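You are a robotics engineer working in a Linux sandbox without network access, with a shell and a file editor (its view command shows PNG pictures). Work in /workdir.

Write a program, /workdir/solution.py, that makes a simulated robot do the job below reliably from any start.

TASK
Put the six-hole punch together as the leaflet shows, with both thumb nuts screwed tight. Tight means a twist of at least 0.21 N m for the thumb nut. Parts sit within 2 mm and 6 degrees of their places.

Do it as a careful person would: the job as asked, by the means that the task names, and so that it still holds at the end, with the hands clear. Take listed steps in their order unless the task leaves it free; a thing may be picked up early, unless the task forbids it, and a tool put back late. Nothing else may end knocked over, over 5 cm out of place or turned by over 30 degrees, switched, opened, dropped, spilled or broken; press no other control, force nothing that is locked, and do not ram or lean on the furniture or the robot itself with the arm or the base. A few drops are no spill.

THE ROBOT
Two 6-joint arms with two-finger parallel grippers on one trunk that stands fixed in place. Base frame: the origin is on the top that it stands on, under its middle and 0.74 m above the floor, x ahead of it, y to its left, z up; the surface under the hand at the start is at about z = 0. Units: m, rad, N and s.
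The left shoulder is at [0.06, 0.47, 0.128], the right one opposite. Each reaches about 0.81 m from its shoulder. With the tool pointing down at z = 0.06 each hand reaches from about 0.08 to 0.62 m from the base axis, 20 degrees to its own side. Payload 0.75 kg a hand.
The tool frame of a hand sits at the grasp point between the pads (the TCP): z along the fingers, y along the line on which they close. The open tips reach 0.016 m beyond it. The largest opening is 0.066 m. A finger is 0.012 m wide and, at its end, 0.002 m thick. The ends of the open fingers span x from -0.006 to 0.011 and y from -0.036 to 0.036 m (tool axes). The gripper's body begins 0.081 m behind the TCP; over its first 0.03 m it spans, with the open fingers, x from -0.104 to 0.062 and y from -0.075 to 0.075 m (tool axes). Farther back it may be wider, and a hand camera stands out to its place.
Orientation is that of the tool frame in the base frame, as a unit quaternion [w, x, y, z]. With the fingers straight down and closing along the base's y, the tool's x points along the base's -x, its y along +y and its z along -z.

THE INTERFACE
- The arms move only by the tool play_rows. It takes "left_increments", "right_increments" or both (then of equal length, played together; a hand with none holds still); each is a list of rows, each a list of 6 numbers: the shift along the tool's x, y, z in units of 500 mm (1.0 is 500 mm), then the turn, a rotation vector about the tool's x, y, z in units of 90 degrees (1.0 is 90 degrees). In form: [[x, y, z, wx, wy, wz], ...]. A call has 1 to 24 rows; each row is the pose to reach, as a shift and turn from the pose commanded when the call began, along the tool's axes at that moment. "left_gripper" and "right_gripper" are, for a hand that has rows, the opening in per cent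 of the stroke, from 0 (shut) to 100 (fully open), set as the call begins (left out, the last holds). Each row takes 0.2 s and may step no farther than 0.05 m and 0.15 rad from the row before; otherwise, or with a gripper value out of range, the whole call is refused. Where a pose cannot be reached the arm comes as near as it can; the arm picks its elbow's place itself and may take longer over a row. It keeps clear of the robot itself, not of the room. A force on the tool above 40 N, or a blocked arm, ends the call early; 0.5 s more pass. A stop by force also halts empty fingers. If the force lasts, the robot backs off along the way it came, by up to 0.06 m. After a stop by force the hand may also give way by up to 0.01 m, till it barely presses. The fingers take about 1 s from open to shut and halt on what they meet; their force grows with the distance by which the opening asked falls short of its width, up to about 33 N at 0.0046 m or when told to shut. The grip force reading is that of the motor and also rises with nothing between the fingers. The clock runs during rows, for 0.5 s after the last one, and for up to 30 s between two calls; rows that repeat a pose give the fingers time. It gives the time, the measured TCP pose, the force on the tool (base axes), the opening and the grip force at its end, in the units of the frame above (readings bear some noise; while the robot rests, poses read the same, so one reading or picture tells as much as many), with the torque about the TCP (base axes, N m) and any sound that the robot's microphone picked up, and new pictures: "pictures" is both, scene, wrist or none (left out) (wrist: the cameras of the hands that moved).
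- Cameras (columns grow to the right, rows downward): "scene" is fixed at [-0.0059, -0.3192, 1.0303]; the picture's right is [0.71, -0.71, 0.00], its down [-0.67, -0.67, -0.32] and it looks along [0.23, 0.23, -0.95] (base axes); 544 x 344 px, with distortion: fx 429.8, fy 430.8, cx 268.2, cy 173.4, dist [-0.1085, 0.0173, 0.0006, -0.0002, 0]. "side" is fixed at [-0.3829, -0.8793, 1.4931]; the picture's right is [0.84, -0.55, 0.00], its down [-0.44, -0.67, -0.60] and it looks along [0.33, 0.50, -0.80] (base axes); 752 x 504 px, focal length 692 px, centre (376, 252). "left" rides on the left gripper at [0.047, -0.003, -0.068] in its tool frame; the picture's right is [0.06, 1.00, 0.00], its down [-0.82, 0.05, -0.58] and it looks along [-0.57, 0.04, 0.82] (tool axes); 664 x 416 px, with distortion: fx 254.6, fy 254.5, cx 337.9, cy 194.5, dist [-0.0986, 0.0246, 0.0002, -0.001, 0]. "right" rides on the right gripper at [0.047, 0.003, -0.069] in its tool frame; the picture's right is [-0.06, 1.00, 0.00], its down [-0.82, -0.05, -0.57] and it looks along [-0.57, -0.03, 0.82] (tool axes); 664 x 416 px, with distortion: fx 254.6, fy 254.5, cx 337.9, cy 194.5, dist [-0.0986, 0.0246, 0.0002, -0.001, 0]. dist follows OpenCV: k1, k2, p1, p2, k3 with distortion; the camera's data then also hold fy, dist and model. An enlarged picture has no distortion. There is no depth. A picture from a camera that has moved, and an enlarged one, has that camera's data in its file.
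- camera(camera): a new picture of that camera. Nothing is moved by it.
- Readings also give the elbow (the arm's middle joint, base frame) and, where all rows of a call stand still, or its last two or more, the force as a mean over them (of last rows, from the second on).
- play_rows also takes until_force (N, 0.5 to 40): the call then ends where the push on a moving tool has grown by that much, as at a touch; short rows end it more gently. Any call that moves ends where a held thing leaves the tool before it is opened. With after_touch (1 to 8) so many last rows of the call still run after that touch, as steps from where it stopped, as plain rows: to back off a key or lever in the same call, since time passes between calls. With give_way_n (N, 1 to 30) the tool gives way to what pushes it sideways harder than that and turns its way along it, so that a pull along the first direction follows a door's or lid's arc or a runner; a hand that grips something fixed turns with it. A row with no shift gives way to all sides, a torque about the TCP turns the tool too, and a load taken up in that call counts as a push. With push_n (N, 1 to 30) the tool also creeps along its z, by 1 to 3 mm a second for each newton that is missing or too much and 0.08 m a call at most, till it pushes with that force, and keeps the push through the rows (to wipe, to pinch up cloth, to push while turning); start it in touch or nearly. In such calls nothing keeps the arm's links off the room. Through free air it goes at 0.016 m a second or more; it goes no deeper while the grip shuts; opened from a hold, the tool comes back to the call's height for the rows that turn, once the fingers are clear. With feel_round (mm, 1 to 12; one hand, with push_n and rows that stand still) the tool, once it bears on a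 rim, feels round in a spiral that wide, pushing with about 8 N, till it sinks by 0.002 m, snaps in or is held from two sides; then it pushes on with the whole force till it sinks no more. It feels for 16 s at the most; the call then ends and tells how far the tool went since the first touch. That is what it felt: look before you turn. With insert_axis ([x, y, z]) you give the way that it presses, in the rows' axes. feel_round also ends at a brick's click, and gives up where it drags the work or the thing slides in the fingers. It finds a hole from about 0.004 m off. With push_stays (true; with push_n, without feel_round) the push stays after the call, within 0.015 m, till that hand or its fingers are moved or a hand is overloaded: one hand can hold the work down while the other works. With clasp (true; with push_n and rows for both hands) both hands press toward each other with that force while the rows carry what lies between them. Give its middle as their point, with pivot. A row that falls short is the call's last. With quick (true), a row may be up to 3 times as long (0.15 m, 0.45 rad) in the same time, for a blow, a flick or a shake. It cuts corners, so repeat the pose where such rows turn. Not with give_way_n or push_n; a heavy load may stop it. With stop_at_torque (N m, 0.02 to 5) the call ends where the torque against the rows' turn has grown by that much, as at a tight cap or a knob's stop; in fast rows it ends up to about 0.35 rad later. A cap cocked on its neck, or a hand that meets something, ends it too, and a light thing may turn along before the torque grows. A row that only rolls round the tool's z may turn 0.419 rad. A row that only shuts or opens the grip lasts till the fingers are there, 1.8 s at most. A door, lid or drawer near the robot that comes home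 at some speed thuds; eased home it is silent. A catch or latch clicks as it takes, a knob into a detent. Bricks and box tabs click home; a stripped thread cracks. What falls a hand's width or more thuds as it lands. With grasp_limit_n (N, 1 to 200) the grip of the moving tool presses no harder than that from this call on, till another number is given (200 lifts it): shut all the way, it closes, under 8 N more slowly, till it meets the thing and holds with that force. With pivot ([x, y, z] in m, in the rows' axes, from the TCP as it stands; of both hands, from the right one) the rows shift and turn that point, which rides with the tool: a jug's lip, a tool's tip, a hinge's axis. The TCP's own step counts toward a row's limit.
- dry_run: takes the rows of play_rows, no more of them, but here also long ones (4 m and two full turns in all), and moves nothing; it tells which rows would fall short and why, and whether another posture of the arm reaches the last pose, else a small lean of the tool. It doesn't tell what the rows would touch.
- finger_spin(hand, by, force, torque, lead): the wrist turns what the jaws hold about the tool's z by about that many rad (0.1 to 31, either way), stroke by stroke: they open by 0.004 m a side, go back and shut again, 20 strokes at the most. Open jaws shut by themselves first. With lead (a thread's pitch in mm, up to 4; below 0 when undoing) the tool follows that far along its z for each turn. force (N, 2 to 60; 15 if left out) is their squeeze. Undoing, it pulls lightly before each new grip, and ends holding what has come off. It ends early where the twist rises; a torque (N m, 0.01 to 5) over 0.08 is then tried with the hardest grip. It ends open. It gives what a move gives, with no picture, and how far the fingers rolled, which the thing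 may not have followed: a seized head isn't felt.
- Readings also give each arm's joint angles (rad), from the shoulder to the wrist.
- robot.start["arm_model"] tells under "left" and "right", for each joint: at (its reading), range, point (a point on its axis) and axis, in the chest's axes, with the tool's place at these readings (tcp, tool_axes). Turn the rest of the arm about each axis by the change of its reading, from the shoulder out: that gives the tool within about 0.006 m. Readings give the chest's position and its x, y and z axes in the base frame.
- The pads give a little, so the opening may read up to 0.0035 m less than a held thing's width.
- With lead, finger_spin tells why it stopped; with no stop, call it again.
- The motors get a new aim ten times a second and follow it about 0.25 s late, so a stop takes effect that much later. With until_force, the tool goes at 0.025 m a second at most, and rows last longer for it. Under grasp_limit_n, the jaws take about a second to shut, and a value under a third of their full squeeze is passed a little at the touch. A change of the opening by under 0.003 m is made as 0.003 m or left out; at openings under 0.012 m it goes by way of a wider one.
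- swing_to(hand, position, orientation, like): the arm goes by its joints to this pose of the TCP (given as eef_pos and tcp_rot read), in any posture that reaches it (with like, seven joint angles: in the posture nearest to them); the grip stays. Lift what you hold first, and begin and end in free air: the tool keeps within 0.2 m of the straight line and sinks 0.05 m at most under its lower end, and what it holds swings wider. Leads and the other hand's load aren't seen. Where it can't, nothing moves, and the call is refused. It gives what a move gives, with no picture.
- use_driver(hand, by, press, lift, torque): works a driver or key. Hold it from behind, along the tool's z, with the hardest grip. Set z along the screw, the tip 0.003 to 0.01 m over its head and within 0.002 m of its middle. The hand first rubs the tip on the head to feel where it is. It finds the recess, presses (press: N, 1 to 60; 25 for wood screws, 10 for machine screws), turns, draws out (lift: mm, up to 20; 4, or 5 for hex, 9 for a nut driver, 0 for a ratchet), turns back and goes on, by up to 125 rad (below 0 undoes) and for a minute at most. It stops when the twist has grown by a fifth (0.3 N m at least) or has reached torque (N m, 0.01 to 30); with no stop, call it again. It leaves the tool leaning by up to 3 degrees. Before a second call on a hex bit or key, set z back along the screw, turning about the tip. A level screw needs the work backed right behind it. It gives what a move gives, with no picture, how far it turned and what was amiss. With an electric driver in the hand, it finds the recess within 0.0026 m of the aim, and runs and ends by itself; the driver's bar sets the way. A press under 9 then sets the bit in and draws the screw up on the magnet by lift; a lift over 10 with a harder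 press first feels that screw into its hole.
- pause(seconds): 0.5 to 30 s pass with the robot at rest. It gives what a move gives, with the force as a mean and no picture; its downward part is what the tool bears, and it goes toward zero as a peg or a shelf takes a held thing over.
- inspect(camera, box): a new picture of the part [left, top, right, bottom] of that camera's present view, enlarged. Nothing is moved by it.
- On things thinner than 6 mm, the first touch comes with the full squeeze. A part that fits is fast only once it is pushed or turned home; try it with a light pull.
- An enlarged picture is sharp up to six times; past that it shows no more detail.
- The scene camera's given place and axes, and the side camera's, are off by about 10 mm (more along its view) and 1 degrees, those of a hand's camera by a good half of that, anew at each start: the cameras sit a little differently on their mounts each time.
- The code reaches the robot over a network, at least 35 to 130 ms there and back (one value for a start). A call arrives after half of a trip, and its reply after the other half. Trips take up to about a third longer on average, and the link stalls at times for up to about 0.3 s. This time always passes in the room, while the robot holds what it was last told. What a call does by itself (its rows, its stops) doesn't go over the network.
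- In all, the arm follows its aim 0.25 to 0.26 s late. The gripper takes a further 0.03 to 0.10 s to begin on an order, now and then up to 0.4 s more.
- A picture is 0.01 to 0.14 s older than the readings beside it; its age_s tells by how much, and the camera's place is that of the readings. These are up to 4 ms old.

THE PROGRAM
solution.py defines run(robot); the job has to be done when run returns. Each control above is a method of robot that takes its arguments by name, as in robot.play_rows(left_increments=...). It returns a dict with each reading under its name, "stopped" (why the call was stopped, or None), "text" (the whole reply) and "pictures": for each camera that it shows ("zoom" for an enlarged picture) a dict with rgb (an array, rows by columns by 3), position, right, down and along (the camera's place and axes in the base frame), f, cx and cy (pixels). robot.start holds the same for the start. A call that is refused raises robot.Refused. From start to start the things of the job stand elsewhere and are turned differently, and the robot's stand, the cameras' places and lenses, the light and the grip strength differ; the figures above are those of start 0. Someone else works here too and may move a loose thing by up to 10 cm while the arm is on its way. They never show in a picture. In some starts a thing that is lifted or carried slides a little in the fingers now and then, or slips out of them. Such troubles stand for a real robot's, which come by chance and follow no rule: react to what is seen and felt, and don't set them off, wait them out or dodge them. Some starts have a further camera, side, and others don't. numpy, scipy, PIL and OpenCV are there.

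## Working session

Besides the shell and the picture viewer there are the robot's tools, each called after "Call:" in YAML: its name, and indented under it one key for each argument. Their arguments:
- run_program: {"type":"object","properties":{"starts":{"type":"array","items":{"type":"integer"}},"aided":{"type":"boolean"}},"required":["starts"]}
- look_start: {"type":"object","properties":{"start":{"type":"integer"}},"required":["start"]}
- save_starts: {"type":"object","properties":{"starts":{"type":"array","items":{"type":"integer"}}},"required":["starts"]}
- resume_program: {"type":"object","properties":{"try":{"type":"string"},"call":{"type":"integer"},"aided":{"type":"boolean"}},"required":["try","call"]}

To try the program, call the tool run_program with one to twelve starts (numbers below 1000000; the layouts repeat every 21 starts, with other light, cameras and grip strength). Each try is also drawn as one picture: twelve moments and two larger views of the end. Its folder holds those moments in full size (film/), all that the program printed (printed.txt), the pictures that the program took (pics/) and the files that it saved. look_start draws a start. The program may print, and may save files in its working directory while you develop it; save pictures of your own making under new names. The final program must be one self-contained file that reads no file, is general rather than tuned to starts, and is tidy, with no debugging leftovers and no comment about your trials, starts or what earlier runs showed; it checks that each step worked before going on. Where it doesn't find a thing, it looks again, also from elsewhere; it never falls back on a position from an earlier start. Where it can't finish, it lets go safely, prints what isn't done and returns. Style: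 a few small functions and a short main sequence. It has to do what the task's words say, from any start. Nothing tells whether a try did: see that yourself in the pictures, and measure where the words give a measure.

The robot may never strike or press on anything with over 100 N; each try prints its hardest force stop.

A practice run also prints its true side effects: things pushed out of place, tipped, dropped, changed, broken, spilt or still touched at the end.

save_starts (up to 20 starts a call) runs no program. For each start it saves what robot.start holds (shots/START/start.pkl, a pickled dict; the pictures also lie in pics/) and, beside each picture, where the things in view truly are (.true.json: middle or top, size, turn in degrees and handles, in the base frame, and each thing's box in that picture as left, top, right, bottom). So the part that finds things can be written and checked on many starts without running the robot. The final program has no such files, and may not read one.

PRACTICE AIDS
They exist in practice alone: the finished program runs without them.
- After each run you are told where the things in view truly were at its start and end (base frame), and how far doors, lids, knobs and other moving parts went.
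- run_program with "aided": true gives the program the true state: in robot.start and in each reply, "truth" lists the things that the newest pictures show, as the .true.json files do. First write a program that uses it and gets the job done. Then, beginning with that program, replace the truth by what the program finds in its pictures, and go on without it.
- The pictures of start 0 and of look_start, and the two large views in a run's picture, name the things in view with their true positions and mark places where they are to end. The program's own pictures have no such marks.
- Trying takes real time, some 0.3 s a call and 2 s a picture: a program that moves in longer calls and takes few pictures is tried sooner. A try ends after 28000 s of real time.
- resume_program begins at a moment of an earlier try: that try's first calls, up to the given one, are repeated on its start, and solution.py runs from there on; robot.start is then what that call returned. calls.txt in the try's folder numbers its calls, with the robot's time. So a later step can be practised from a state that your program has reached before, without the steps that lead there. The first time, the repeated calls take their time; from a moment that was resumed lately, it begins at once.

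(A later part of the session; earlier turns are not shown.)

Call:
run_program:
  starts: [3,4,6,8,9,11,13,15,19,10,12,7]
  aided: true

```text
start 3: the program ran to its end; ended at 960 s after 481 calls; force stops 0; side effects: none; picture: runs/014_start3/film.png
truly, at the start (base frame, m): punch foot middle [0.128, -0.015, 0.029], turned -95.0 degrees; die plate middle [0.228, 0.021, 0.015], turned -87.0 degrees; guide bar middle [0.286, 0.024, 0.042], turned -87.0 degrees; press bar middle [0.341, 0.026, 0.03], turned -87.0 degrees; punch spring middle [0.443, 0.073, 0.01], turned -12.0 degrees; punch spring middle [0.159, 0.303, 0.02], turned -12.0 degrees; punch spring middle [0.364, 0.208, 0.01], turned -101.0 degrees; punch spring middle [0.275, 0.254, 0.01], turned -28.0 degrees; punch spring middle [0.013, 0.117, 0.01], turned 157.0 degrees; punch spring middle [0.121, 0.22, 0.012], turned -89.0 degrees; spacer collar middle [-0.025, 0.33, 0.004], turned 152.0 degrees; punch pin middle [-0.008, -0.205, 0.02], turned 147.0 degrees; punch pin middle [0.26, -0.442, 0.02], turned -140.0 degrees; punch pin middle [0.257, -0.387, 0.02], turned -149.0 degrees; punch pin middle [0.103, -0.207, 0.026], turned -102.0 degrees; punch pin middle [-0.037, -0.307, 0.02], turned 23.0 degrees
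truly, at the end (base frame, m): punch foot middle [0.128, -0.015, 0.029], turned -95.0 degrees; die plate middle [0.128, -0.015, 0.019], turned -95.0 degrees; guide bar middle [0.128, -0.015, 0.06], turned -95.0 degrees; press bar middle [0.341, 0.026, 0.03], turned -87.0 degrees; punch spring middle [0.443, 0.073, 0.01], turned -12.0 degrees; punch spring middle [0.159, 0.303, 0.02], turned -12.0 degrees; punch spring middle [0.364, 0.208, 0.01], turned -101.0 degrees; punch spring middle [0.275, 0.254, 0.01], turned -28.0 degrees; punch spring middle [0.013, 0.117, 0.01], turned 157.0 degrees; punch spring middle [0.121, 0.219, 0.012], turned -89.0 degrees; spacer collar middle [0.138, 0.11, 0.026], turned -168.0 degrees; punch pin middle [-0.008, -0.205, 0.02], turned 147.0 degrees; punch pin middle [0.26, -0.442, 0.02], turned -140.0 degrees; punch pin middle [0.257, -0.387, 0.02], turned -149.0 degrees; punch pin middle [0.103, -0.207, 0.026], turned -102.0 degrees; punch pin middle [-0.037, -0.307, 0.02], turned 23.0 degrees
ight) + 'F' * t.fitted + '%d' % (100 * t.quality) for t in b.things if t.kind.name == kn])
                                                                                                                               ~~~~^~~~~~~~~~
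TypeError: can't multiply sequence by non-int of type 'numpy.bool'

start 4: the program ran to its end; ended at 994 s after 496 calls; force stops 0; side effects: none; picture: runs/014_start4/film.png
truly, at the start (base frame, m): punch foot middle [0.135, 0.064, 0.029], turned 82.0 degrees; die plate middle [0.282, 0.059, 0.015], turned -83.0 degrees; guide bar middle [0.34, 0.066, 0.042], turned -83.0 degrees; press bar middle [0.431, 0.17, 0.018], turned -71.0 degrees; punch spring middle [0.004, 0.217, 0.01], turned 139.0 degrees; punch spring middle [0.352, 0.301, 0.01], turned 62.0 degrees; punch spring middle [0.222, 0.183, 0.01], turned 80.0 degrees; punch spring middle [0.218, 0.371, 0.02], turned -119.0 degrees; punch spring middle [0.272, 0.467, 0.01], turned -124.0 degrees; punch spring middle [0.007, 0.151, 0.01], turned -121.0 degrees; spacer collar middle [0.223, 0.435, 0.004], turned 85.0 degrees; punch pin middle [0.411, -0.119, 0.02], turned 13.0 degrees; punch pin middle [0.276, -0.119, 0.02], turned -50.0 degrees; punch pin middle [0.256, -0.344, 0.02], turned 146.0 degrees; punch pin middle [0.406, -0.083, 0.02], turned 162.0 degrees; punch pin middle [0.113, -0.179, 0.02], turned -9.0 degrees
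truly, at the end (base frame, m): punch foot middle [0.135, 0.064, 0.029], turned 82.0 degrees; die plate middle [0.135, 0.065, 0.019], turned -98.0 degrees; guide bar middle [0.135, 0.064, 0.06], turned -98.0 degrees; press bar middle [0.431, 0.17, 0.018], turned -71.0 degrees; punch spring middle [0.004, 0.217, 0.01], turned 139.0 degrees; punch spring middle [0.352, 0.301, 0.01], turned 62.0 degrees; punch spring middle [0.222, 0.183, 0.01], turned 80.0 degrees; punch spring middle [0.218, 0.371, 0.02], turned -119.0 degrees; punch spring middle [0.272, 0.467, 0.01], turned -124.0 degrees; punch spring middle [0.007, 0.151, 0.01], turned -115.0 degrees; punch pin middle [0.411, -0.119, 0.02], turned 13.0 degrees; punch pin middle [0.276, -0.119, 0.02], turned -50.0 degrees; punch pin middle [0.256, -0.344, 0.02], turned 146.0 degrees; punch pin middle [0.406, -0.083, 0.02], turned 162.0 degrees; punch pin middle [0.113, -0.179, 0.02], turned -9.0 degrees; punch pin middle [0.223, -0.074, 0.02], turned 76.0 degrees
ight) + 'F' * t.fitted + '%d' % (100 * t.quality) for t in b.things if t.kind.name == kn])
                                                                                                                               ~~~~^~~~~~~~~~
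TypeError: can't multiply sequence by non-int of type 'numpy.bool'

start 6: the program ran to its end; ended at 1376 s after 731 calls; force stops 0; side effects: none; picture: runs/014_start6/film.png
truly, at the start (base frame, m): punch foot middle [0.206, -0.042, 0.029], turned -90.0 degrees; die plate middle [0.288, -0.05, 0.015], turned -90.0 degrees; guide bar middle [0.346, -0.05, 0.042], turned -90.0 degrees; press bar middle [0.462, 0.05, 0.018], turned -72.0 degrees; punch spring middle [0.315, 0.285, 0.01], turned -31.0 degrees; punch spring middle [0.389, -0.033, 0.01], turned -20.0 degrees; punch spring middle [0.182, 0.16, 0.016], turned 52.0 degrees; punch spring middle [0.382, 0.189, 0.01], turned 68.0 degrees; punch spring middle [0.337, 0.21, 0.01], turned -27.0 degrees; punch spring middle [0.223, 0.237, 0.02], turned -53.0 degrees; spacer collar middle [0.062, 0.125, 0.004], turned 116.0 degrees; punch pin middle [0.156, -0.333, 0.026], turned -106.0 degrees; punch pin middle [0.117, -0.002, 0.02], turned -172.0 degrees; punch pin middle [0.109, -0.161, 0.02], turned 140.0 degrees; punch pin middle [0.118, -0.042, 0.02], turned -95.0 degrees; punch pin middle [0.354, -0.416, 0.02], turned 133.0 degrees
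truly, at the end (base frame, m): punch foot middle [0.206, -0.042, 0.029], turned -90.0 degrees; die plate middle [0.206, -0.043, 0.019], turned -90.0 degrees; guide bar middle [0.206, -0.043, 0.06], turned -90.0 degrees; press bar middle [0.205, -0.042, 0.088], turned -90.0 degrees; punch spring middle [0.206, -0.068, 0.051], turned 20.0 degrees; punch spring middle [0.205, -0.087, 0.051], turned 52.0 degrees; punch spring middle [0.206, 0.021, 0.051], turned 22.0 degrees; punch spring middle [0.206, 0.002, 0.051], turned -70.0 degrees; punch spring middle [0.206, -0.017, 0.051], turned -70.0 degrees; spacer collar middle [0.206, 0.083, 0.026], turned 101.0 degrees; punch pin middle [0.206, 0.002, 0.051], turned -92.0 degrees; punch pin middle [0.206, -0.068, 0.051], turned 173.0 degrees; punch pin middle [0.206, 0.021, 0.051], turned 132.0 degrees; punch pin middle [0.206, -0.017, 0.051], turned -112.0 degrees; punch pin middle [0.206, -0.106, 0.051], turned -166.0 degrees; punch pin middle [0.206, -0.087, 0.051], turned 150.0 degrees

start 8: the program ran to its end; ended at 672 s after 375 calls; force stops 0; side effects: none; picture: runs/014_start8/film.png
truly, at the start (base frame, m): punch foot middle [0.2, -0.05, 0.029], turned -90.0 degrees; die plate middle [0.288, -0.05, 0.015], turned -90.0 degrees; guide bar middle [0.346, -0.05, 0.042], turned -90.0 degrees; press bar middle [0.404, -0.096, 0.028], turned 89.0 degrees; punch spring middle [0.129, 0.338, 0.01], turned 77.0 degrees; punch spring middle [0.177, 0.183, 0.016], turned -160.0 degrees; punch spring middle [0.334, 0.166, 0.01], turned 82.0 degrees; punch spring middle [0.517, -0.012, 0.01], turned -54.0 degrees; punch spring middle [0.273, 0.121, 0.01], turned 174.0 degrees; punch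 spring middle [0.382, 0.175, 0.01], turned -150.0 degrees; spacer collar middle [0.057, 0.089, 0.004], turned -78.0 degrees; punch pin middle [0.219, -0.434, 0.02], turned 25.0 degrees; punch pin middle [0.062, -0.12, 0.02], turned 174.0 degrees; punch pin middle [0.331, -0.301, 0.02], turned -45.0 degrees; punch pin middle [0.405, -0.31, 0.02], turned 78.0 degrees; punch pin middle [0.034, -0.182, 0.02], turned -171.0 degrees
truly, at the end (base frame, m): punch foot middle [0.199, -0.05, 0.029], turned -89.0 degrees; die plate middle [0.198, -0.051, 0.019], turned -89.0 degrees; guide bar middle [0.198, -0.051, 0.06], turned -89.0 degrees; press bar middle [0.404, -0.096, 0.028], turned 89.0 degrees; punch spring middle [0.129, 0.338, 0.01], turned 77.0 degrees; punch spring middle [0.177, 0.183, 0.016], turned -160.0 degrees; punch spring middle [0.334, 0.166, 0.01], turned 82.0 degrees; punch spring middle [0.517, -0.012, 0.01], turned -54.0 degrees; punch spring middle [0.273, 0.121, 0.01], turned 174.0 degrees; punch pin middle [0.219, -0.434, 0.02], turned 25.0 degrees; punch pin middle [0.062, -0.12, 0.02], turned 174.0 degrees; punch pin middle [0.331, -0.301, 0.02], turned -45.0 degrees; punch pin middle [0.405, -0.31, 0.02], turned 78.0 degrees; punch pin middle [0.095, -0.333, 0.02], turned 15.0 degrees; punch pin middle [0.034, -0.182, 0.02], turned -171.0 degrees; spacer collar middle [0.2, -0.176, 0.026], turned -40.0 degrees
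ight) + 'F' * t.fitted + '%d' % (100 * t.quality) for t in b.things if t.kind.name == kn])
                                                                                                                               ~~~~^~~~~~~~~~
TypeError: can't multiply sequence by non-int of type 'numpy.bool'

start 9: the program ran to its end; ended at 1204 s after 620 calls; force stops 0; side effects: none; picture: runs/014_start9/film.png
truly, at the start (base frame, m): punch foot middle [0.199, -0.039, 0.029], turned -92.0 degrees; die plate middle [0.29, -0.043, 0.015], turned -90.0 degrees; guide bar middle [0.106, -0.027, 0.03], turned 87.0 degrees; press bar middle [0.403, -0.042, 0.03], turned -90.0 degrees; punch spring middle [0.331, 0.094, 0.01], turned 29.0 degrees; punch spring middle [0.399, 0.218, 0.01], turned 117.0 degrees; punch spring middle [0.294, 0.18, 0.01], turned -160.0 degrees; punch spring middle [0.431, 0.083, 0.01], turned 76.0 degrees; punch spring middle [0.334, -0.066, 0.01], turned -59.0 degrees; punch spring middle [0.352, 0.339, 0.01], turned -136.0 degrees; spacer collar middle [0.349, 0.234, 0.004], turned -16.0 degrees; punch pin middle [0.048, -0.204, 0.02], turned 87.0 degrees; punch pin middle [0.355, -0.241, 0.02], turned -140.0 degrees; punch pin middle [0.118, -0.32, 0.02], turned -87.0 degrees; punch pin middle [0.354, -0.293, 0.02], turned -3.0 degrees; punch pin middle [0.083, -0.327, 0.02], turned -170.0 degrees
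truly, at the end (base frame, m): punch foot middle [0.199, -0.039, 0.029], turned -92.0 degrees; die plate middle [0.199, -0.039, 0.019], turned -92.0 degrees; guide bar middle [0.199, -0.039, 0.06], turned 88.0 degrees; press bar middle [0.403, -0.042, 0.03], turned -90.0 degrees; punch spring middle [0.201, 0.025, 0.051], turned -2.0 degrees; punch spring middle [0.2, -0.012, 0.051], turned 65.0 degrees; punch spring middle [0.2, 0.007, 0.051], turned 154.0 degrees; punch spring middle [0.431, 0.083, 0.01], turned 76.0 degrees; punch spring middle [0.343, -0.006, 0.01], turned -57.0 degrees; punch spring middle [0.197, -0.102, 0.051], turned -40.0 degrees; punch pin middle [0.355, -0.241, 0.02], turned -140.0 degrees; punch pin middle [0.118, -0.32, 0.02], turned -87.0 degrees; punch pin middle [0.354, -0.293, 0.02], turned -3.0 degrees; punch pin middle [0.344, -0.337, 0.02], turned 30.0 degrees; spacer collar middle [0.195, -0.164, 0.026], turned -174.0 degrees; thumb nut middle [0.203, 0.087, 0.051], turned -142.0 degrees
ight) + 'F' * t.fitted + '%d' % (100 * t.quality) for t in b.things if t.kind.name == kn])
                                                                                                                               ~~~~^~~~~~~~~~
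TypeError: can't multiply sequence by non-int of type 'numpy.bool'

start 11: the program ran to its end; ended at 1126 s after 588 calls; force stops 0; side effects: none; picture: runs/014_start11/film.png
truly, at the start (base frame, m): punch foot middle [0.15, 0.0, 0.029], turned -90.0 degrees; die plate middle [0.238, 0.0, 0.015], turned -90.0 degrees; guide bar middle [0.296, 0.0, 0.042], turned -90.0 degrees; press bar middle [0.351, 0.0, 0.03], turned -90.0 degrees; punch spring middle [0.309, 0.183, 0.01], turned -56.0 degrees; punch spring middle [0.115, 0.189, 0.006], turned 170.0 degrees; punch spring middle [0.162, 0.392, 0.01], turned 128.0 degrees; punch spring middle [-0.08, 0.343, 0.01], turned -67.0 degrees; punch spring middle [0.001, 0.11, 0.01], turned -64.0 degrees; spacer collar middle [0.401, 0.143, 0.004], turned -114.0 degrees; punch pin middle [0.058, -0.126, 0.02], turned -172.0 degrees; punch pin middle [0.081, -0.161, 0.02], turned -13.0 degrees; punch pin middle [0.279, -0.173, 0.02], turned -2.0 degrees; punch pin middle [0.338, -0.121, 0.02], turned -48.0 degrees; punch pin middle [0.029, -0.299, 0.02], turned 113.0 degrees; punch pin middle [0.188, -0.372, 0.02], turned 163.0 degrees
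truly, at the end (base frame, m): punch foot middle [0.15, 0.0, 0.029], turned -90.0 degrees; die plate middle [0.15, -0.001, 0.019], turned -90.0 degrees; guide bar middle [0.15, 0.0, 0.06], turned 90.0 degrees; press bar middle [0.351, 0.0, 0.03], turned -90.0 degrees; punch spring middle [0.309, 0.183, 0.01], turned -56.0 degrees; punch spring middle [0.115, 0.189, 0.006], turned 170.0 degrees; punch spring middle [0.162, 0.392, 0.01], turned 128.0 degrees; punch spring middle [-0.08, 0.343, 0.01], turned -67.0 degrees; punch spring middle [0.15, 0.063, 0.051], turned 130.0 degrees; punch spring middle [0.002, 0.111, 0.01], turned -68.0 degrees; spacer collar middle [0.15, 0.125, 0.026], turned -144.0 degrees; punch pin middle [0.058, -0.126, 0.02], turned -172.0 degrees; punch pin middle [0.081, -0.161, 0.02], turned -13.0 degrees; punch pin middle [0.279, -0.173, 0.02], turned -2.0 degrees; punch pin middle [0.338, -0.121, 0.02], turned -48.0 degrees; punch pin middle [0.029, -0.299, 0.02], turned 113.0 degrees
ight) + 'F' * t.fitted + '%d' % (100 * t.quality) for t in b.things if t.kind.name == kn])
                                                                                                                               ~~~~^~~~~~~~~~
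TypeError: can't multiply sequence by non-int of type 'numpy.bool'

start 13: the program ran to its end; ended at 1579 s after 832 calls; force stops 0; side effects: none; picture: runs/014_start13/film.png
truly, at the start (base frame, m): punch foot middle [0.158, 0.058, 0.029], turned 104.0 degrees; die plate middle [0.288, 0.053, 0.015], turned -91.0 degrees; guide bar middle [0.346, 0.052, 0.042], turned -91.0 degrees; press bar middle [0.401, 0.051, 0.03], turned -91.0 degrees; punch spring middle [0.286, 0.328, 0.02], turned 65.0 degrees; punch spring middle [0.505, 0.163, 0.01], turned -27.0 degrees; punch spring middle [0.337, 0.375, 0.01], turned -82.0 degrees; punch spring middle [0.376, 0.25, 0.01], turned 105.0 degrees; punch spring middle [0.056, 0.281, 0.01], turned -175.0 degrees; punch spring middle [0.107, 0.333, 0.01], turned -79.0 degrees; spacer collar middle [0.386, 0.322, 0.004], turned 96.0 degrees; punch pin middle [0.198, -0.319, 0.02], turned -137.0 degrees; punch pin middle [0.021, -0.21, 0.02], turned 111.0 degrees; punch pin middle [0.396, -0.116, 0.02], turned 179.0 degrees; punch pin middle [0.318, -0.327, 0.02], turned 18.0 degrees; punch pin middle [0.092, -0.23, 0.02], turned -18.0 degrees
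truly, at the end (base frame, m): punch foot middle [0.158, 0.058, 0.029], turned 104.0 degrees; die plate middle [0.158, 0.059, 0.019], turned -76.0 degrees; guide bar middle [0.159, 0.059, 0.06], turned -76.0 degrees; press bar middle [0.159, 0.058, 0.088], turned 104.0 degrees; punch spring middle [0.169, 0.016, 0.051], turned 19.0 degrees; punch spring middle [0.165, 0.034, 0.051], turned 36.0 degrees; punch spring middle [0.153, 0.084, 0.051], turned 168.0 degrees; punch spring middle [0.174, -0.003, 0.051], turned 35.0 degrees; punch spring middle [0.148, 0.102, 0.051], turned 170.0 degrees; punch spring middle [0.143, 0.121, 0.051], turned -94.0 degrees; spacer collar middle [0.128, 0.18, 0.026], turned 54.0 degrees; punch pin middle [0.149, 0.102, 0.051], turned 131.0 degrees; punch pin middle [0.144, 0.121, 0.051], turned -39.0 degrees; punch pin middle [0.165, 0.034, 0.051], turned -119.0 degrees; punch pin middle [0.174, -0.003, 0.051], turned 144.0 degrees; punch pin middle [0.169, 0.015, 0.051], turned -23.0 degrees

start 15: the program ran to its end; ended at 673 s after 364 calls; force stops 0; side effects: none; picture: runs/014_start15/film.png
truly, at the start (base frame, m): punch foot middle [0.204, -0.04, 0.029], turned -90.0 degrees; die plate middle [0.288, -0.05, 0.015], turned -90.0 degrees; guide bar middle [0.346, -0.05, 0.042], turned -90.0 degrees; press bar middle [0.461, 0.039, 0.018], turned -104.0 degrees; punch spring middle [0.267, 0.303, 0.01], turned -53.0 degrees; punch spring middle [0.174, 0.297, 0.006], turned 4.0 degrees; punch spring middle [0.244, 0.219, 0.02], turned 54.0 degrees; punch spring middle [0.206, 0.326, 0.01], turned 126.0 degrees; punch spring middle [0.334, 0.232, 0.01], turned -47.0 degrees; spacer collar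 middle [-0.036, 0.27, 0.004], turned -127.0 degrees; punch pin middle [0.235, -0.466, 0.02], turned -117.0 degrees; punch pin middle [0.337, -0.292, 0.02], turned 101.0 degrees; punch pin middle [0.399, -0.281, 0.02], turned 77.0 degrees; punch pin middle [0.388, -0.213, 0.02], turned -60.0 degrees; punch pin middle [0.092, -0.303, 0.02], turned -170.0 degrees; punch pin middle [0.398, -0.179, 0.02], turned -172.0 degrees
truly, at the end (base frame, m): punch foot middle [0.201, -0.047, 0.029], turned -90.0 degrees; die plate middle [0.201, -0.047, 0.037], turned -90.0 degrees; guide bar middle [0.346, -0.05, 0.042], turned -90.0 degrees; press bar middle [0.461, 0.039, 0.018], turned -104.0 degrees; punch spring middle [0.267, 0.303, 0.01], turned -53.0 degrees; punch spring middle [0.174, 0.297, 0.006], turned 4.0 degrees; punch spring middle [0.244, 0.219, 0.02], turned 54.0 degrees; punch spring middle [0.206, 0.326, 0.01], turned 126.0 degrees; punch spring middle [0.093, -0.01, 0.01], turned 44.0 degrees; punch spring middle [0.334, 0.232, 0.01], turned -47.0 degrees; spacer collar middle [-0.036, 0.27, 0.004], turned -127.0 degrees; punch pin middle [0.235, -0.466, 0.02], turned -117.0 degrees; punch pin middle [0.337, -0.292, 0.02], turned 101.0 degrees; punch pin middle [0.399, -0.281, 0.02], turned 77.0 degrees; punch pin middle [0.388, -0.213, 0.02], turned -60.0 degrees; punch pin middle [0.092, -0.303, 0.02], turned -170.0 degrees

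start 19: the program ran to its end; ended at 751 s after 387 calls; force stops 0; side effects: none; picture: runs/014_start19/film.png
truly, at the start (base frame, m): punch foot middle [0.209, -0.054, 0.029], turned -91.0 degrees; die plate middle [0.288, -0.05, 0.015], turned -90.0 degrees; guide bar middle [0.346, -0.05, 0.042], turned -90.0 degrees; press bar middle [0.401, -0.05, 0.03], turned -90.0 degrees; punch spring middle [0.137, 0.202, 0.016], turned 131.0 degrees; punch spring middle [0.295, 0.127, 0.006], turned -125.0 degrees; punch spring middle [0.111, 0.356, 0.01], turned 123.0 degrees; punch spring middle [0.413, 0.161, 0.01], turned 105.0 degrees; punch spring middle [0.122, -0.003, 0.01], turned -2.0 degrees; punch spring middle [0.204, 0.343, 0.01], turned 132.0 degrees; spacer collar middle [0.359, 0.186, 0.004], turned 167.0 degrees; punch pin middle [0.321, -0.333, 0.02], turned 57.0 degrees; punch pin middle [0.339, -0.218, 0.02], turned 97.0 degrees; punch pin middle [0.022, -0.179, 0.02], turned -34.0 degrees; punch pin middle [0.31, -0.45, 0.02], turned 25.0 degrees; punch pin middle [0.259, -0.45, 0.02], turned 35.0 degrees
truly, at the end (base frame, m): punch foot middle [0.209, -0.054, 0.029], turned -91.0 degrees; die plate middle [0.209, -0.054, 0.019], turned -90.0 degrees; guide bar middle [0.209, -0.054, 0.06], turned -91.0 degrees; press bar middle [0.401, -0.05, 0.03], turned -90.0 degrees; punch spring middle [0.137, 0.202, 0.016], turned 131.0 degrees; punch spring middle [0.295, 0.127, 0.006], turned -125.0 degrees; punch spring middle [0.111, 0.356, 0.01], turned 123.0 degrees; punch spring middle [0.413, 0.161, 0.01], turned 105.0 degrees; punch spring middle [0.122, -0.003, 0.01], turned -2.0 degrees; punch spring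 middle [0.204, 0.343, 0.01], turned 132.0 degrees; spacer collar middle [0.21, 0.073, 0.026], turned 142.0 degrees; punch pin middle [0.321, -0.333, 0.02], turned 57.0 degrees; punch pin middle [0.339, -0.218, 0.02], turned 97.0 degrees; punch pin middle [0.022, -0.179, 0.02], turned -34.0 degrees; punch pin middle [0.31, -0.45, 0.02], turned 25.0 degrees; punch pin middle [0.259, -0.45, 0.02], turned 35.0 degrees
ight) + 'F' * t.fitted + '%d' % (100 * t.quality) for t in b.things if t.kind.name == kn])
                                                                                                                               ~~~~^~~~~~~~~~
TypeError: can't multiply sequence by non-int of type 'numpy.bool'

start 10: the program ran to its end; ended at 1005 s after 486 calls; force stops 0; side effects: none; picture: runs/014_start10/film.png
truly, at the start (base frame, m): punch foot middle [0.205, 0.068, 0.029], turned -89.0 degrees; die plate middle [0.287, 0.064, 0.015], turned -90.0 degrees; guide bar middle [0.345, 0.064, 0.042], turned -90.0 degrees; press bar middle [0.4, 0.064, 0.03], turned -90.0 degrees; punch spring middle [0.069, 0.26, 0.01], turned -131.0 degrees; punch spring middle [0.404, 0.29, 0.01], turned 128.0 degrees; punch spring middle [0.392, 0.215, 0.01], turned -175.0 degrees; punch spring middle [0.068, 0.303, 0.01], turned -12.0 degrees; punch spring middle [0.517, 0.075, 0.01], turned -22.0 degrees; punch spring middle [0.323, 0.355, 0.01], turned -117.0 degrees; spacer collar middle [0.463, 0.133, 0.004], turned -1.0 degrees; punch pin middle [0.305, -0.309, 0.02], turned 71.0 degrees; punch pin middle [0.361, -0.222, 0.02], turned 5.0 degrees; punch pin middle [0.095, -0.237, 0.02], turned 103.0 degrees; punch pin middle [0.321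, -0.105, 0.02], turned -114.0 degrees; punch pin middle [0.166, -0.231, 0.026], turned 6.0 degrees
truly, at the end (base frame, m): punch foot middle [0.205, 0.069, 0.029], turned -89.0 degrees; die plate middle [0.205, 0.069, 0.019], turned -89.0 degrees; guide bar middle [0.205, 0.069, 0.06], turned -89.0 degrees; press bar middle [0.4, 0.064, 0.03], turned -90.0 degrees; punch spring middle [0.07, 0.261, 0.01], turned -128.0 degrees; punch spring middle [0.404, 0.29, 0.01], turned 128.0 degrees; punch spring middle [0.392, 0.215, 0.01], turned -175.0 degrees; punch spring middle [0.068, 0.303, 0.01], turned -12.0 degrees; punch spring middle [0.517, 0.075, 0.01], turned -22.0 degrees; punch spring middle [0.323, 0.355, 0.01], turned -117.0 degrees; spacer collar middle [0.203, 0.194, 0.026], turned -62.0 degrees; punch pin middle [0.305, -0.309, 0.02], turned 71.0 degrees; punch pin middle [0.361, -0.222, 0.02], turned 5.0 degrees; punch pin middle [0.095, -0.237, 0.02], turned 103.0 degrees; punch pin middle [0.321, -0.105, 0.02], turned -114.0 degrees; punch pin middle [0.166, -0.231, 0.026], turned 6.0 degrees
ight) + 'F' * t.fitted + '%d' % (100 * t.quality) for t in b.things if t.kind.name == kn])
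                                                                                                                               ~~~~^~~~~~~~~~
TypeError: can't multiply sequence by non-int of type 'numpy.bool'

start 12: the program ran to its end; ended at 686 s after 364 calls; force stops 0; side effects: none; picture: runs/014_start12/film.png
truly, at the start (base frame, m): punch foot middle [0.2, 0.05, 0.029], turned -90.0 degrees; die plate middle [0.289, 0.057, 0.015], turned -89.0 degrees; guide bar middle [0.347, 0.058, 0.042], turned -89.0 degrees; press bar middle [0.402, 0.059, 0.03], turned -89.0 degrees; punch spring middle [0.017, 0.191, 0.01], turned 147.0 degrees; punch spring middle [0.366, 0.25, 0.01], turned -49.0 degrees; punch spring middle [0.105, 0.233, 0.01], turned -123.0 degrees; punch spring middle [0.066, 0.197, 0.01], turned -44.0 degrees; punch spring middle [0.067, 0.306, 0.01], turned -98.0 degrees; punch spring middle [0.119, 0.09, 0.01], turned 74.0 degrees; spacer collar middle [0.416, 0.254, 0.004], turned 73.0 degrees; punch pin middle [0.292, -0.179, 0.02], turned 101.0 degrees; punch pin middle [0.115, -0.158, 0.026], turned 125.0 degrees; punch pin middle [0.26, -0.349, 0.02], turned 22.0 degrees; punch pin middle [0.143, -0.276, 0.02], turned -118.0 degrees; punch pin middle [0.337, -0.275, 0.02], turned 141.0 degrees
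truly, at the end (base frame, m): punch foot middle [0.2, 0.05, 0.029], turned -90.0 degrees; die plate middle [0.2, 0.051, 0.019], turned -90.0 degrees; guide bar middle [0.2, 0.05, 0.06], turned 90.0 degrees; press bar middle [0.402, 0.059, 0.03], turned -89.0 degrees; punch spring middle [0.017, 0.191, 0.01], turned 147.0 degrees; punch spring middle [0.366, 0.25, 0.01], turned -49.0 degrees; punch spring middle [0.105, 0.233, 0.01], turned -123.0 degrees; punch spring middle [0.066, 0.197, 0.01], turned -44.0 degrees; punch spring middle [0.067, 0.306, 0.01], turned -98.0 degrees; punch spring middle [0.119, 0.09, 0.01], turned 74.0 degrees; spacer collar middle [0.201, -0.076, 0.026], turned 39.0 degrees; punch pin middle [0.292, -0.179, 0.02], turned 101.0 degrees; punch pin middle [0.115, -0.158, 0.026], turned 125.0 degrees; punch pin middle [0.26, -0.349, 0.02], turned 22.0 degrees; punch pin middle [0.143, -0.276, 0.02], turned -118.0 degrees; punch pin middle [0.337, -0.275, 0.02], turned 141.0 degrees
ight) + 'F' * t.fitted + '%d' % (100 * t.quality) for t in b.things if t.kind.name == kn])
                                                                                                                               ~~~~^~~~~~~~~~
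TypeError: can't multiply sequence by non-int of type 'numpy.bool'

start 7: the program ran to its end; ended at 1677 s after 869 calls; force stops 0; side effects: none; picture: runs/014_start7/film.png
truly, at the start (base frame, m): punch foot middle [0.19, 0.064, 0.029], turned -84.0 degrees; die plate middle [0.289, 0.04, 0.015], turned -91.0 degrees; guide bar middle [0.347, 0.039, 0.042], turned -91.0 degrees; press bar middle [0.402, 0.038, 0.03], turned -91.0 degrees; punch spring middle [0.111, 0.257, 0.01], turned 150.0 degrees; punch spring middle [0.023, 0.267, 0.01], turned 35.0 degrees; punch spring middle [0.405, 0.225, 0.01], turned 130.0 degrees; punch spring middle [0.177, 0.434, 0.01], turned 152.0 degrees; punch spring middle [0.429, 0.299, 0.01], turned -174.0 degrees; punch spring middle [0.46, 0.138, 0.01], turned -54.0 degrees; spacer collar middle [0.477, 0.1, 0.004], turned 174.0 degrees; punch pin middle [0.348, -0.131, 0.02], turned 132.0 degrees; punch pin middle [0.113, -0.289, 0.02], turned 102.0 degrees; punch pin middle [0.172, -0.12, 0.02], turned -163.0 degrees; punch pin middle [0.419, -0.103, 0.02], turned 43.0 degrees; punch pin middle [0.091, -0.216, 0.02], turned -168.0 degrees
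truly, at the end (base frame, m): punch foot middle [0.19, 0.064, 0.029], turned -84.0 degrees; die plate middle [0.19, 0.065, 0.019], turned -84.0 degrees; guide bar middle [0.19, 0.065, 0.06], turned 96.0 degrees; press bar middle [0.19, 0.064, 0.088], turned -84.0 degrees; punch spring middle [0.183, 0.128, 0.051], turned -68.0 degrees; punch spring middle [0.197, 0.002, 0.051], turned 85.0 degrees; punch spring middle [0.188, 0.09, 0.051], turned 90.0 degrees; punch spring middle [0.186, 0.109, 0.051], turned 75.0 degrees; punch spring middle [0.195, 0.02, 0.051], turned 44.0 degrees; punch spring middle [0.193, 0.04, 0.051], turned -109.0 degrees; spacer collar middle [0.177, 0.189, 0.026], turned 90.0 degrees; punch pin middle [0.197, 0.002, 0.051], turned 168.0 degrees; punch pin middle [0.186, 0.108, 0.051], turned -26.0 degrees; punch pin middle [0.183, 0.128, 0.051], turned -37.0 degrees; punch pin middle [0.195, 0.02, 0.051], turned -40.0 degrees; punch pin middle [0.193, 0.04, 0.051], turned 170.0 degrees
```

```bash
cd /workdir && wc -l src/*.py dev/wrap.py && grep -n "fitted" dev/wrap.py src/*.py
```

```text
  111 src/a_geometry.py
  233 src/b_vision.py
  186 src/c_parts.py
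  193 src/d_arm.py
   93 src/e_scene.py
   55 src/f_calib.py
   73 src/g_plan.py
  208 src/h_bench.py
  421 src/i_job.py
  119 dev/wrap.py
 1692 total
dev/wrap.py:70:    for kn in KINDS: note(' ', kn, *[str(xyy(t.pose)[:3 if t.kind.round else 4].round().astype(int)) + 'L' * (not t.upright) + 'F' * t.fitted + '%d' % (100 * t.quality) for t in b.things if t.kind.name == kn])
src/c_parts.py:169:    fitted: bool = False
src/h_bench.py:30:    def all(self, kind, fitted=None):
src/h_bench.py:31:        return [t for t in self.things if t.kind is kind and fitted in (None, t.fitted)]
src/h_bench.py:119:        for thing in self.all(PIN, fitted=True) or self.all(SPRING, fitted=True):
src/h_bench.py:121:            thing.fitted = thing.quality > .25
src/h_bench.py:122:        self.things = [thing for thing in self.things if thing.fitted or thing.kind is LEAFLET]
src/h_bench.py:132:            if thing.fitted:
src/h_bench.py:143:        self.things = [Thing(FOOT, calibration.poses[0], fitted=True)]
src/i_job.py:35:    taken = [apply(inv(base), part.pose[:3, 3])[0] for part in bench.all(step.kind, fitted=True)]
src/i_job.py:295:        part.pose, part.fitted = self.base.pose @ self.seat, True
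src/i_job.py:299:    """Fits one more part of a step's kind, or stands it up if it lies so that it can't be fitted at once."""
src/i_job.py:300:    loose = bench.all(step.kind, fitted=False)
src/i_job.py:303:    punch = [solid for thing in bench.things if thing.fitted for solid in thing.solids()]
src/i_job.py:367:            nut.fitted = found.quality > .4
src/i_job.py:368:            if not nut.fitted:
src/i_job.py:392:    """Looks the bench over again; a part that has reached its seat after all counts as fitted."""
src/i_job.py:398:    for part, place in product(bench.all(step.kind, fitted=False), places):
src/i_job.py:401:            part.pose, part.fitted = seat, True
src/i_job.py:409:            slack_nuts = [nut for nut in bench.all(NUT, fitted=True) if not nut.tight]
```

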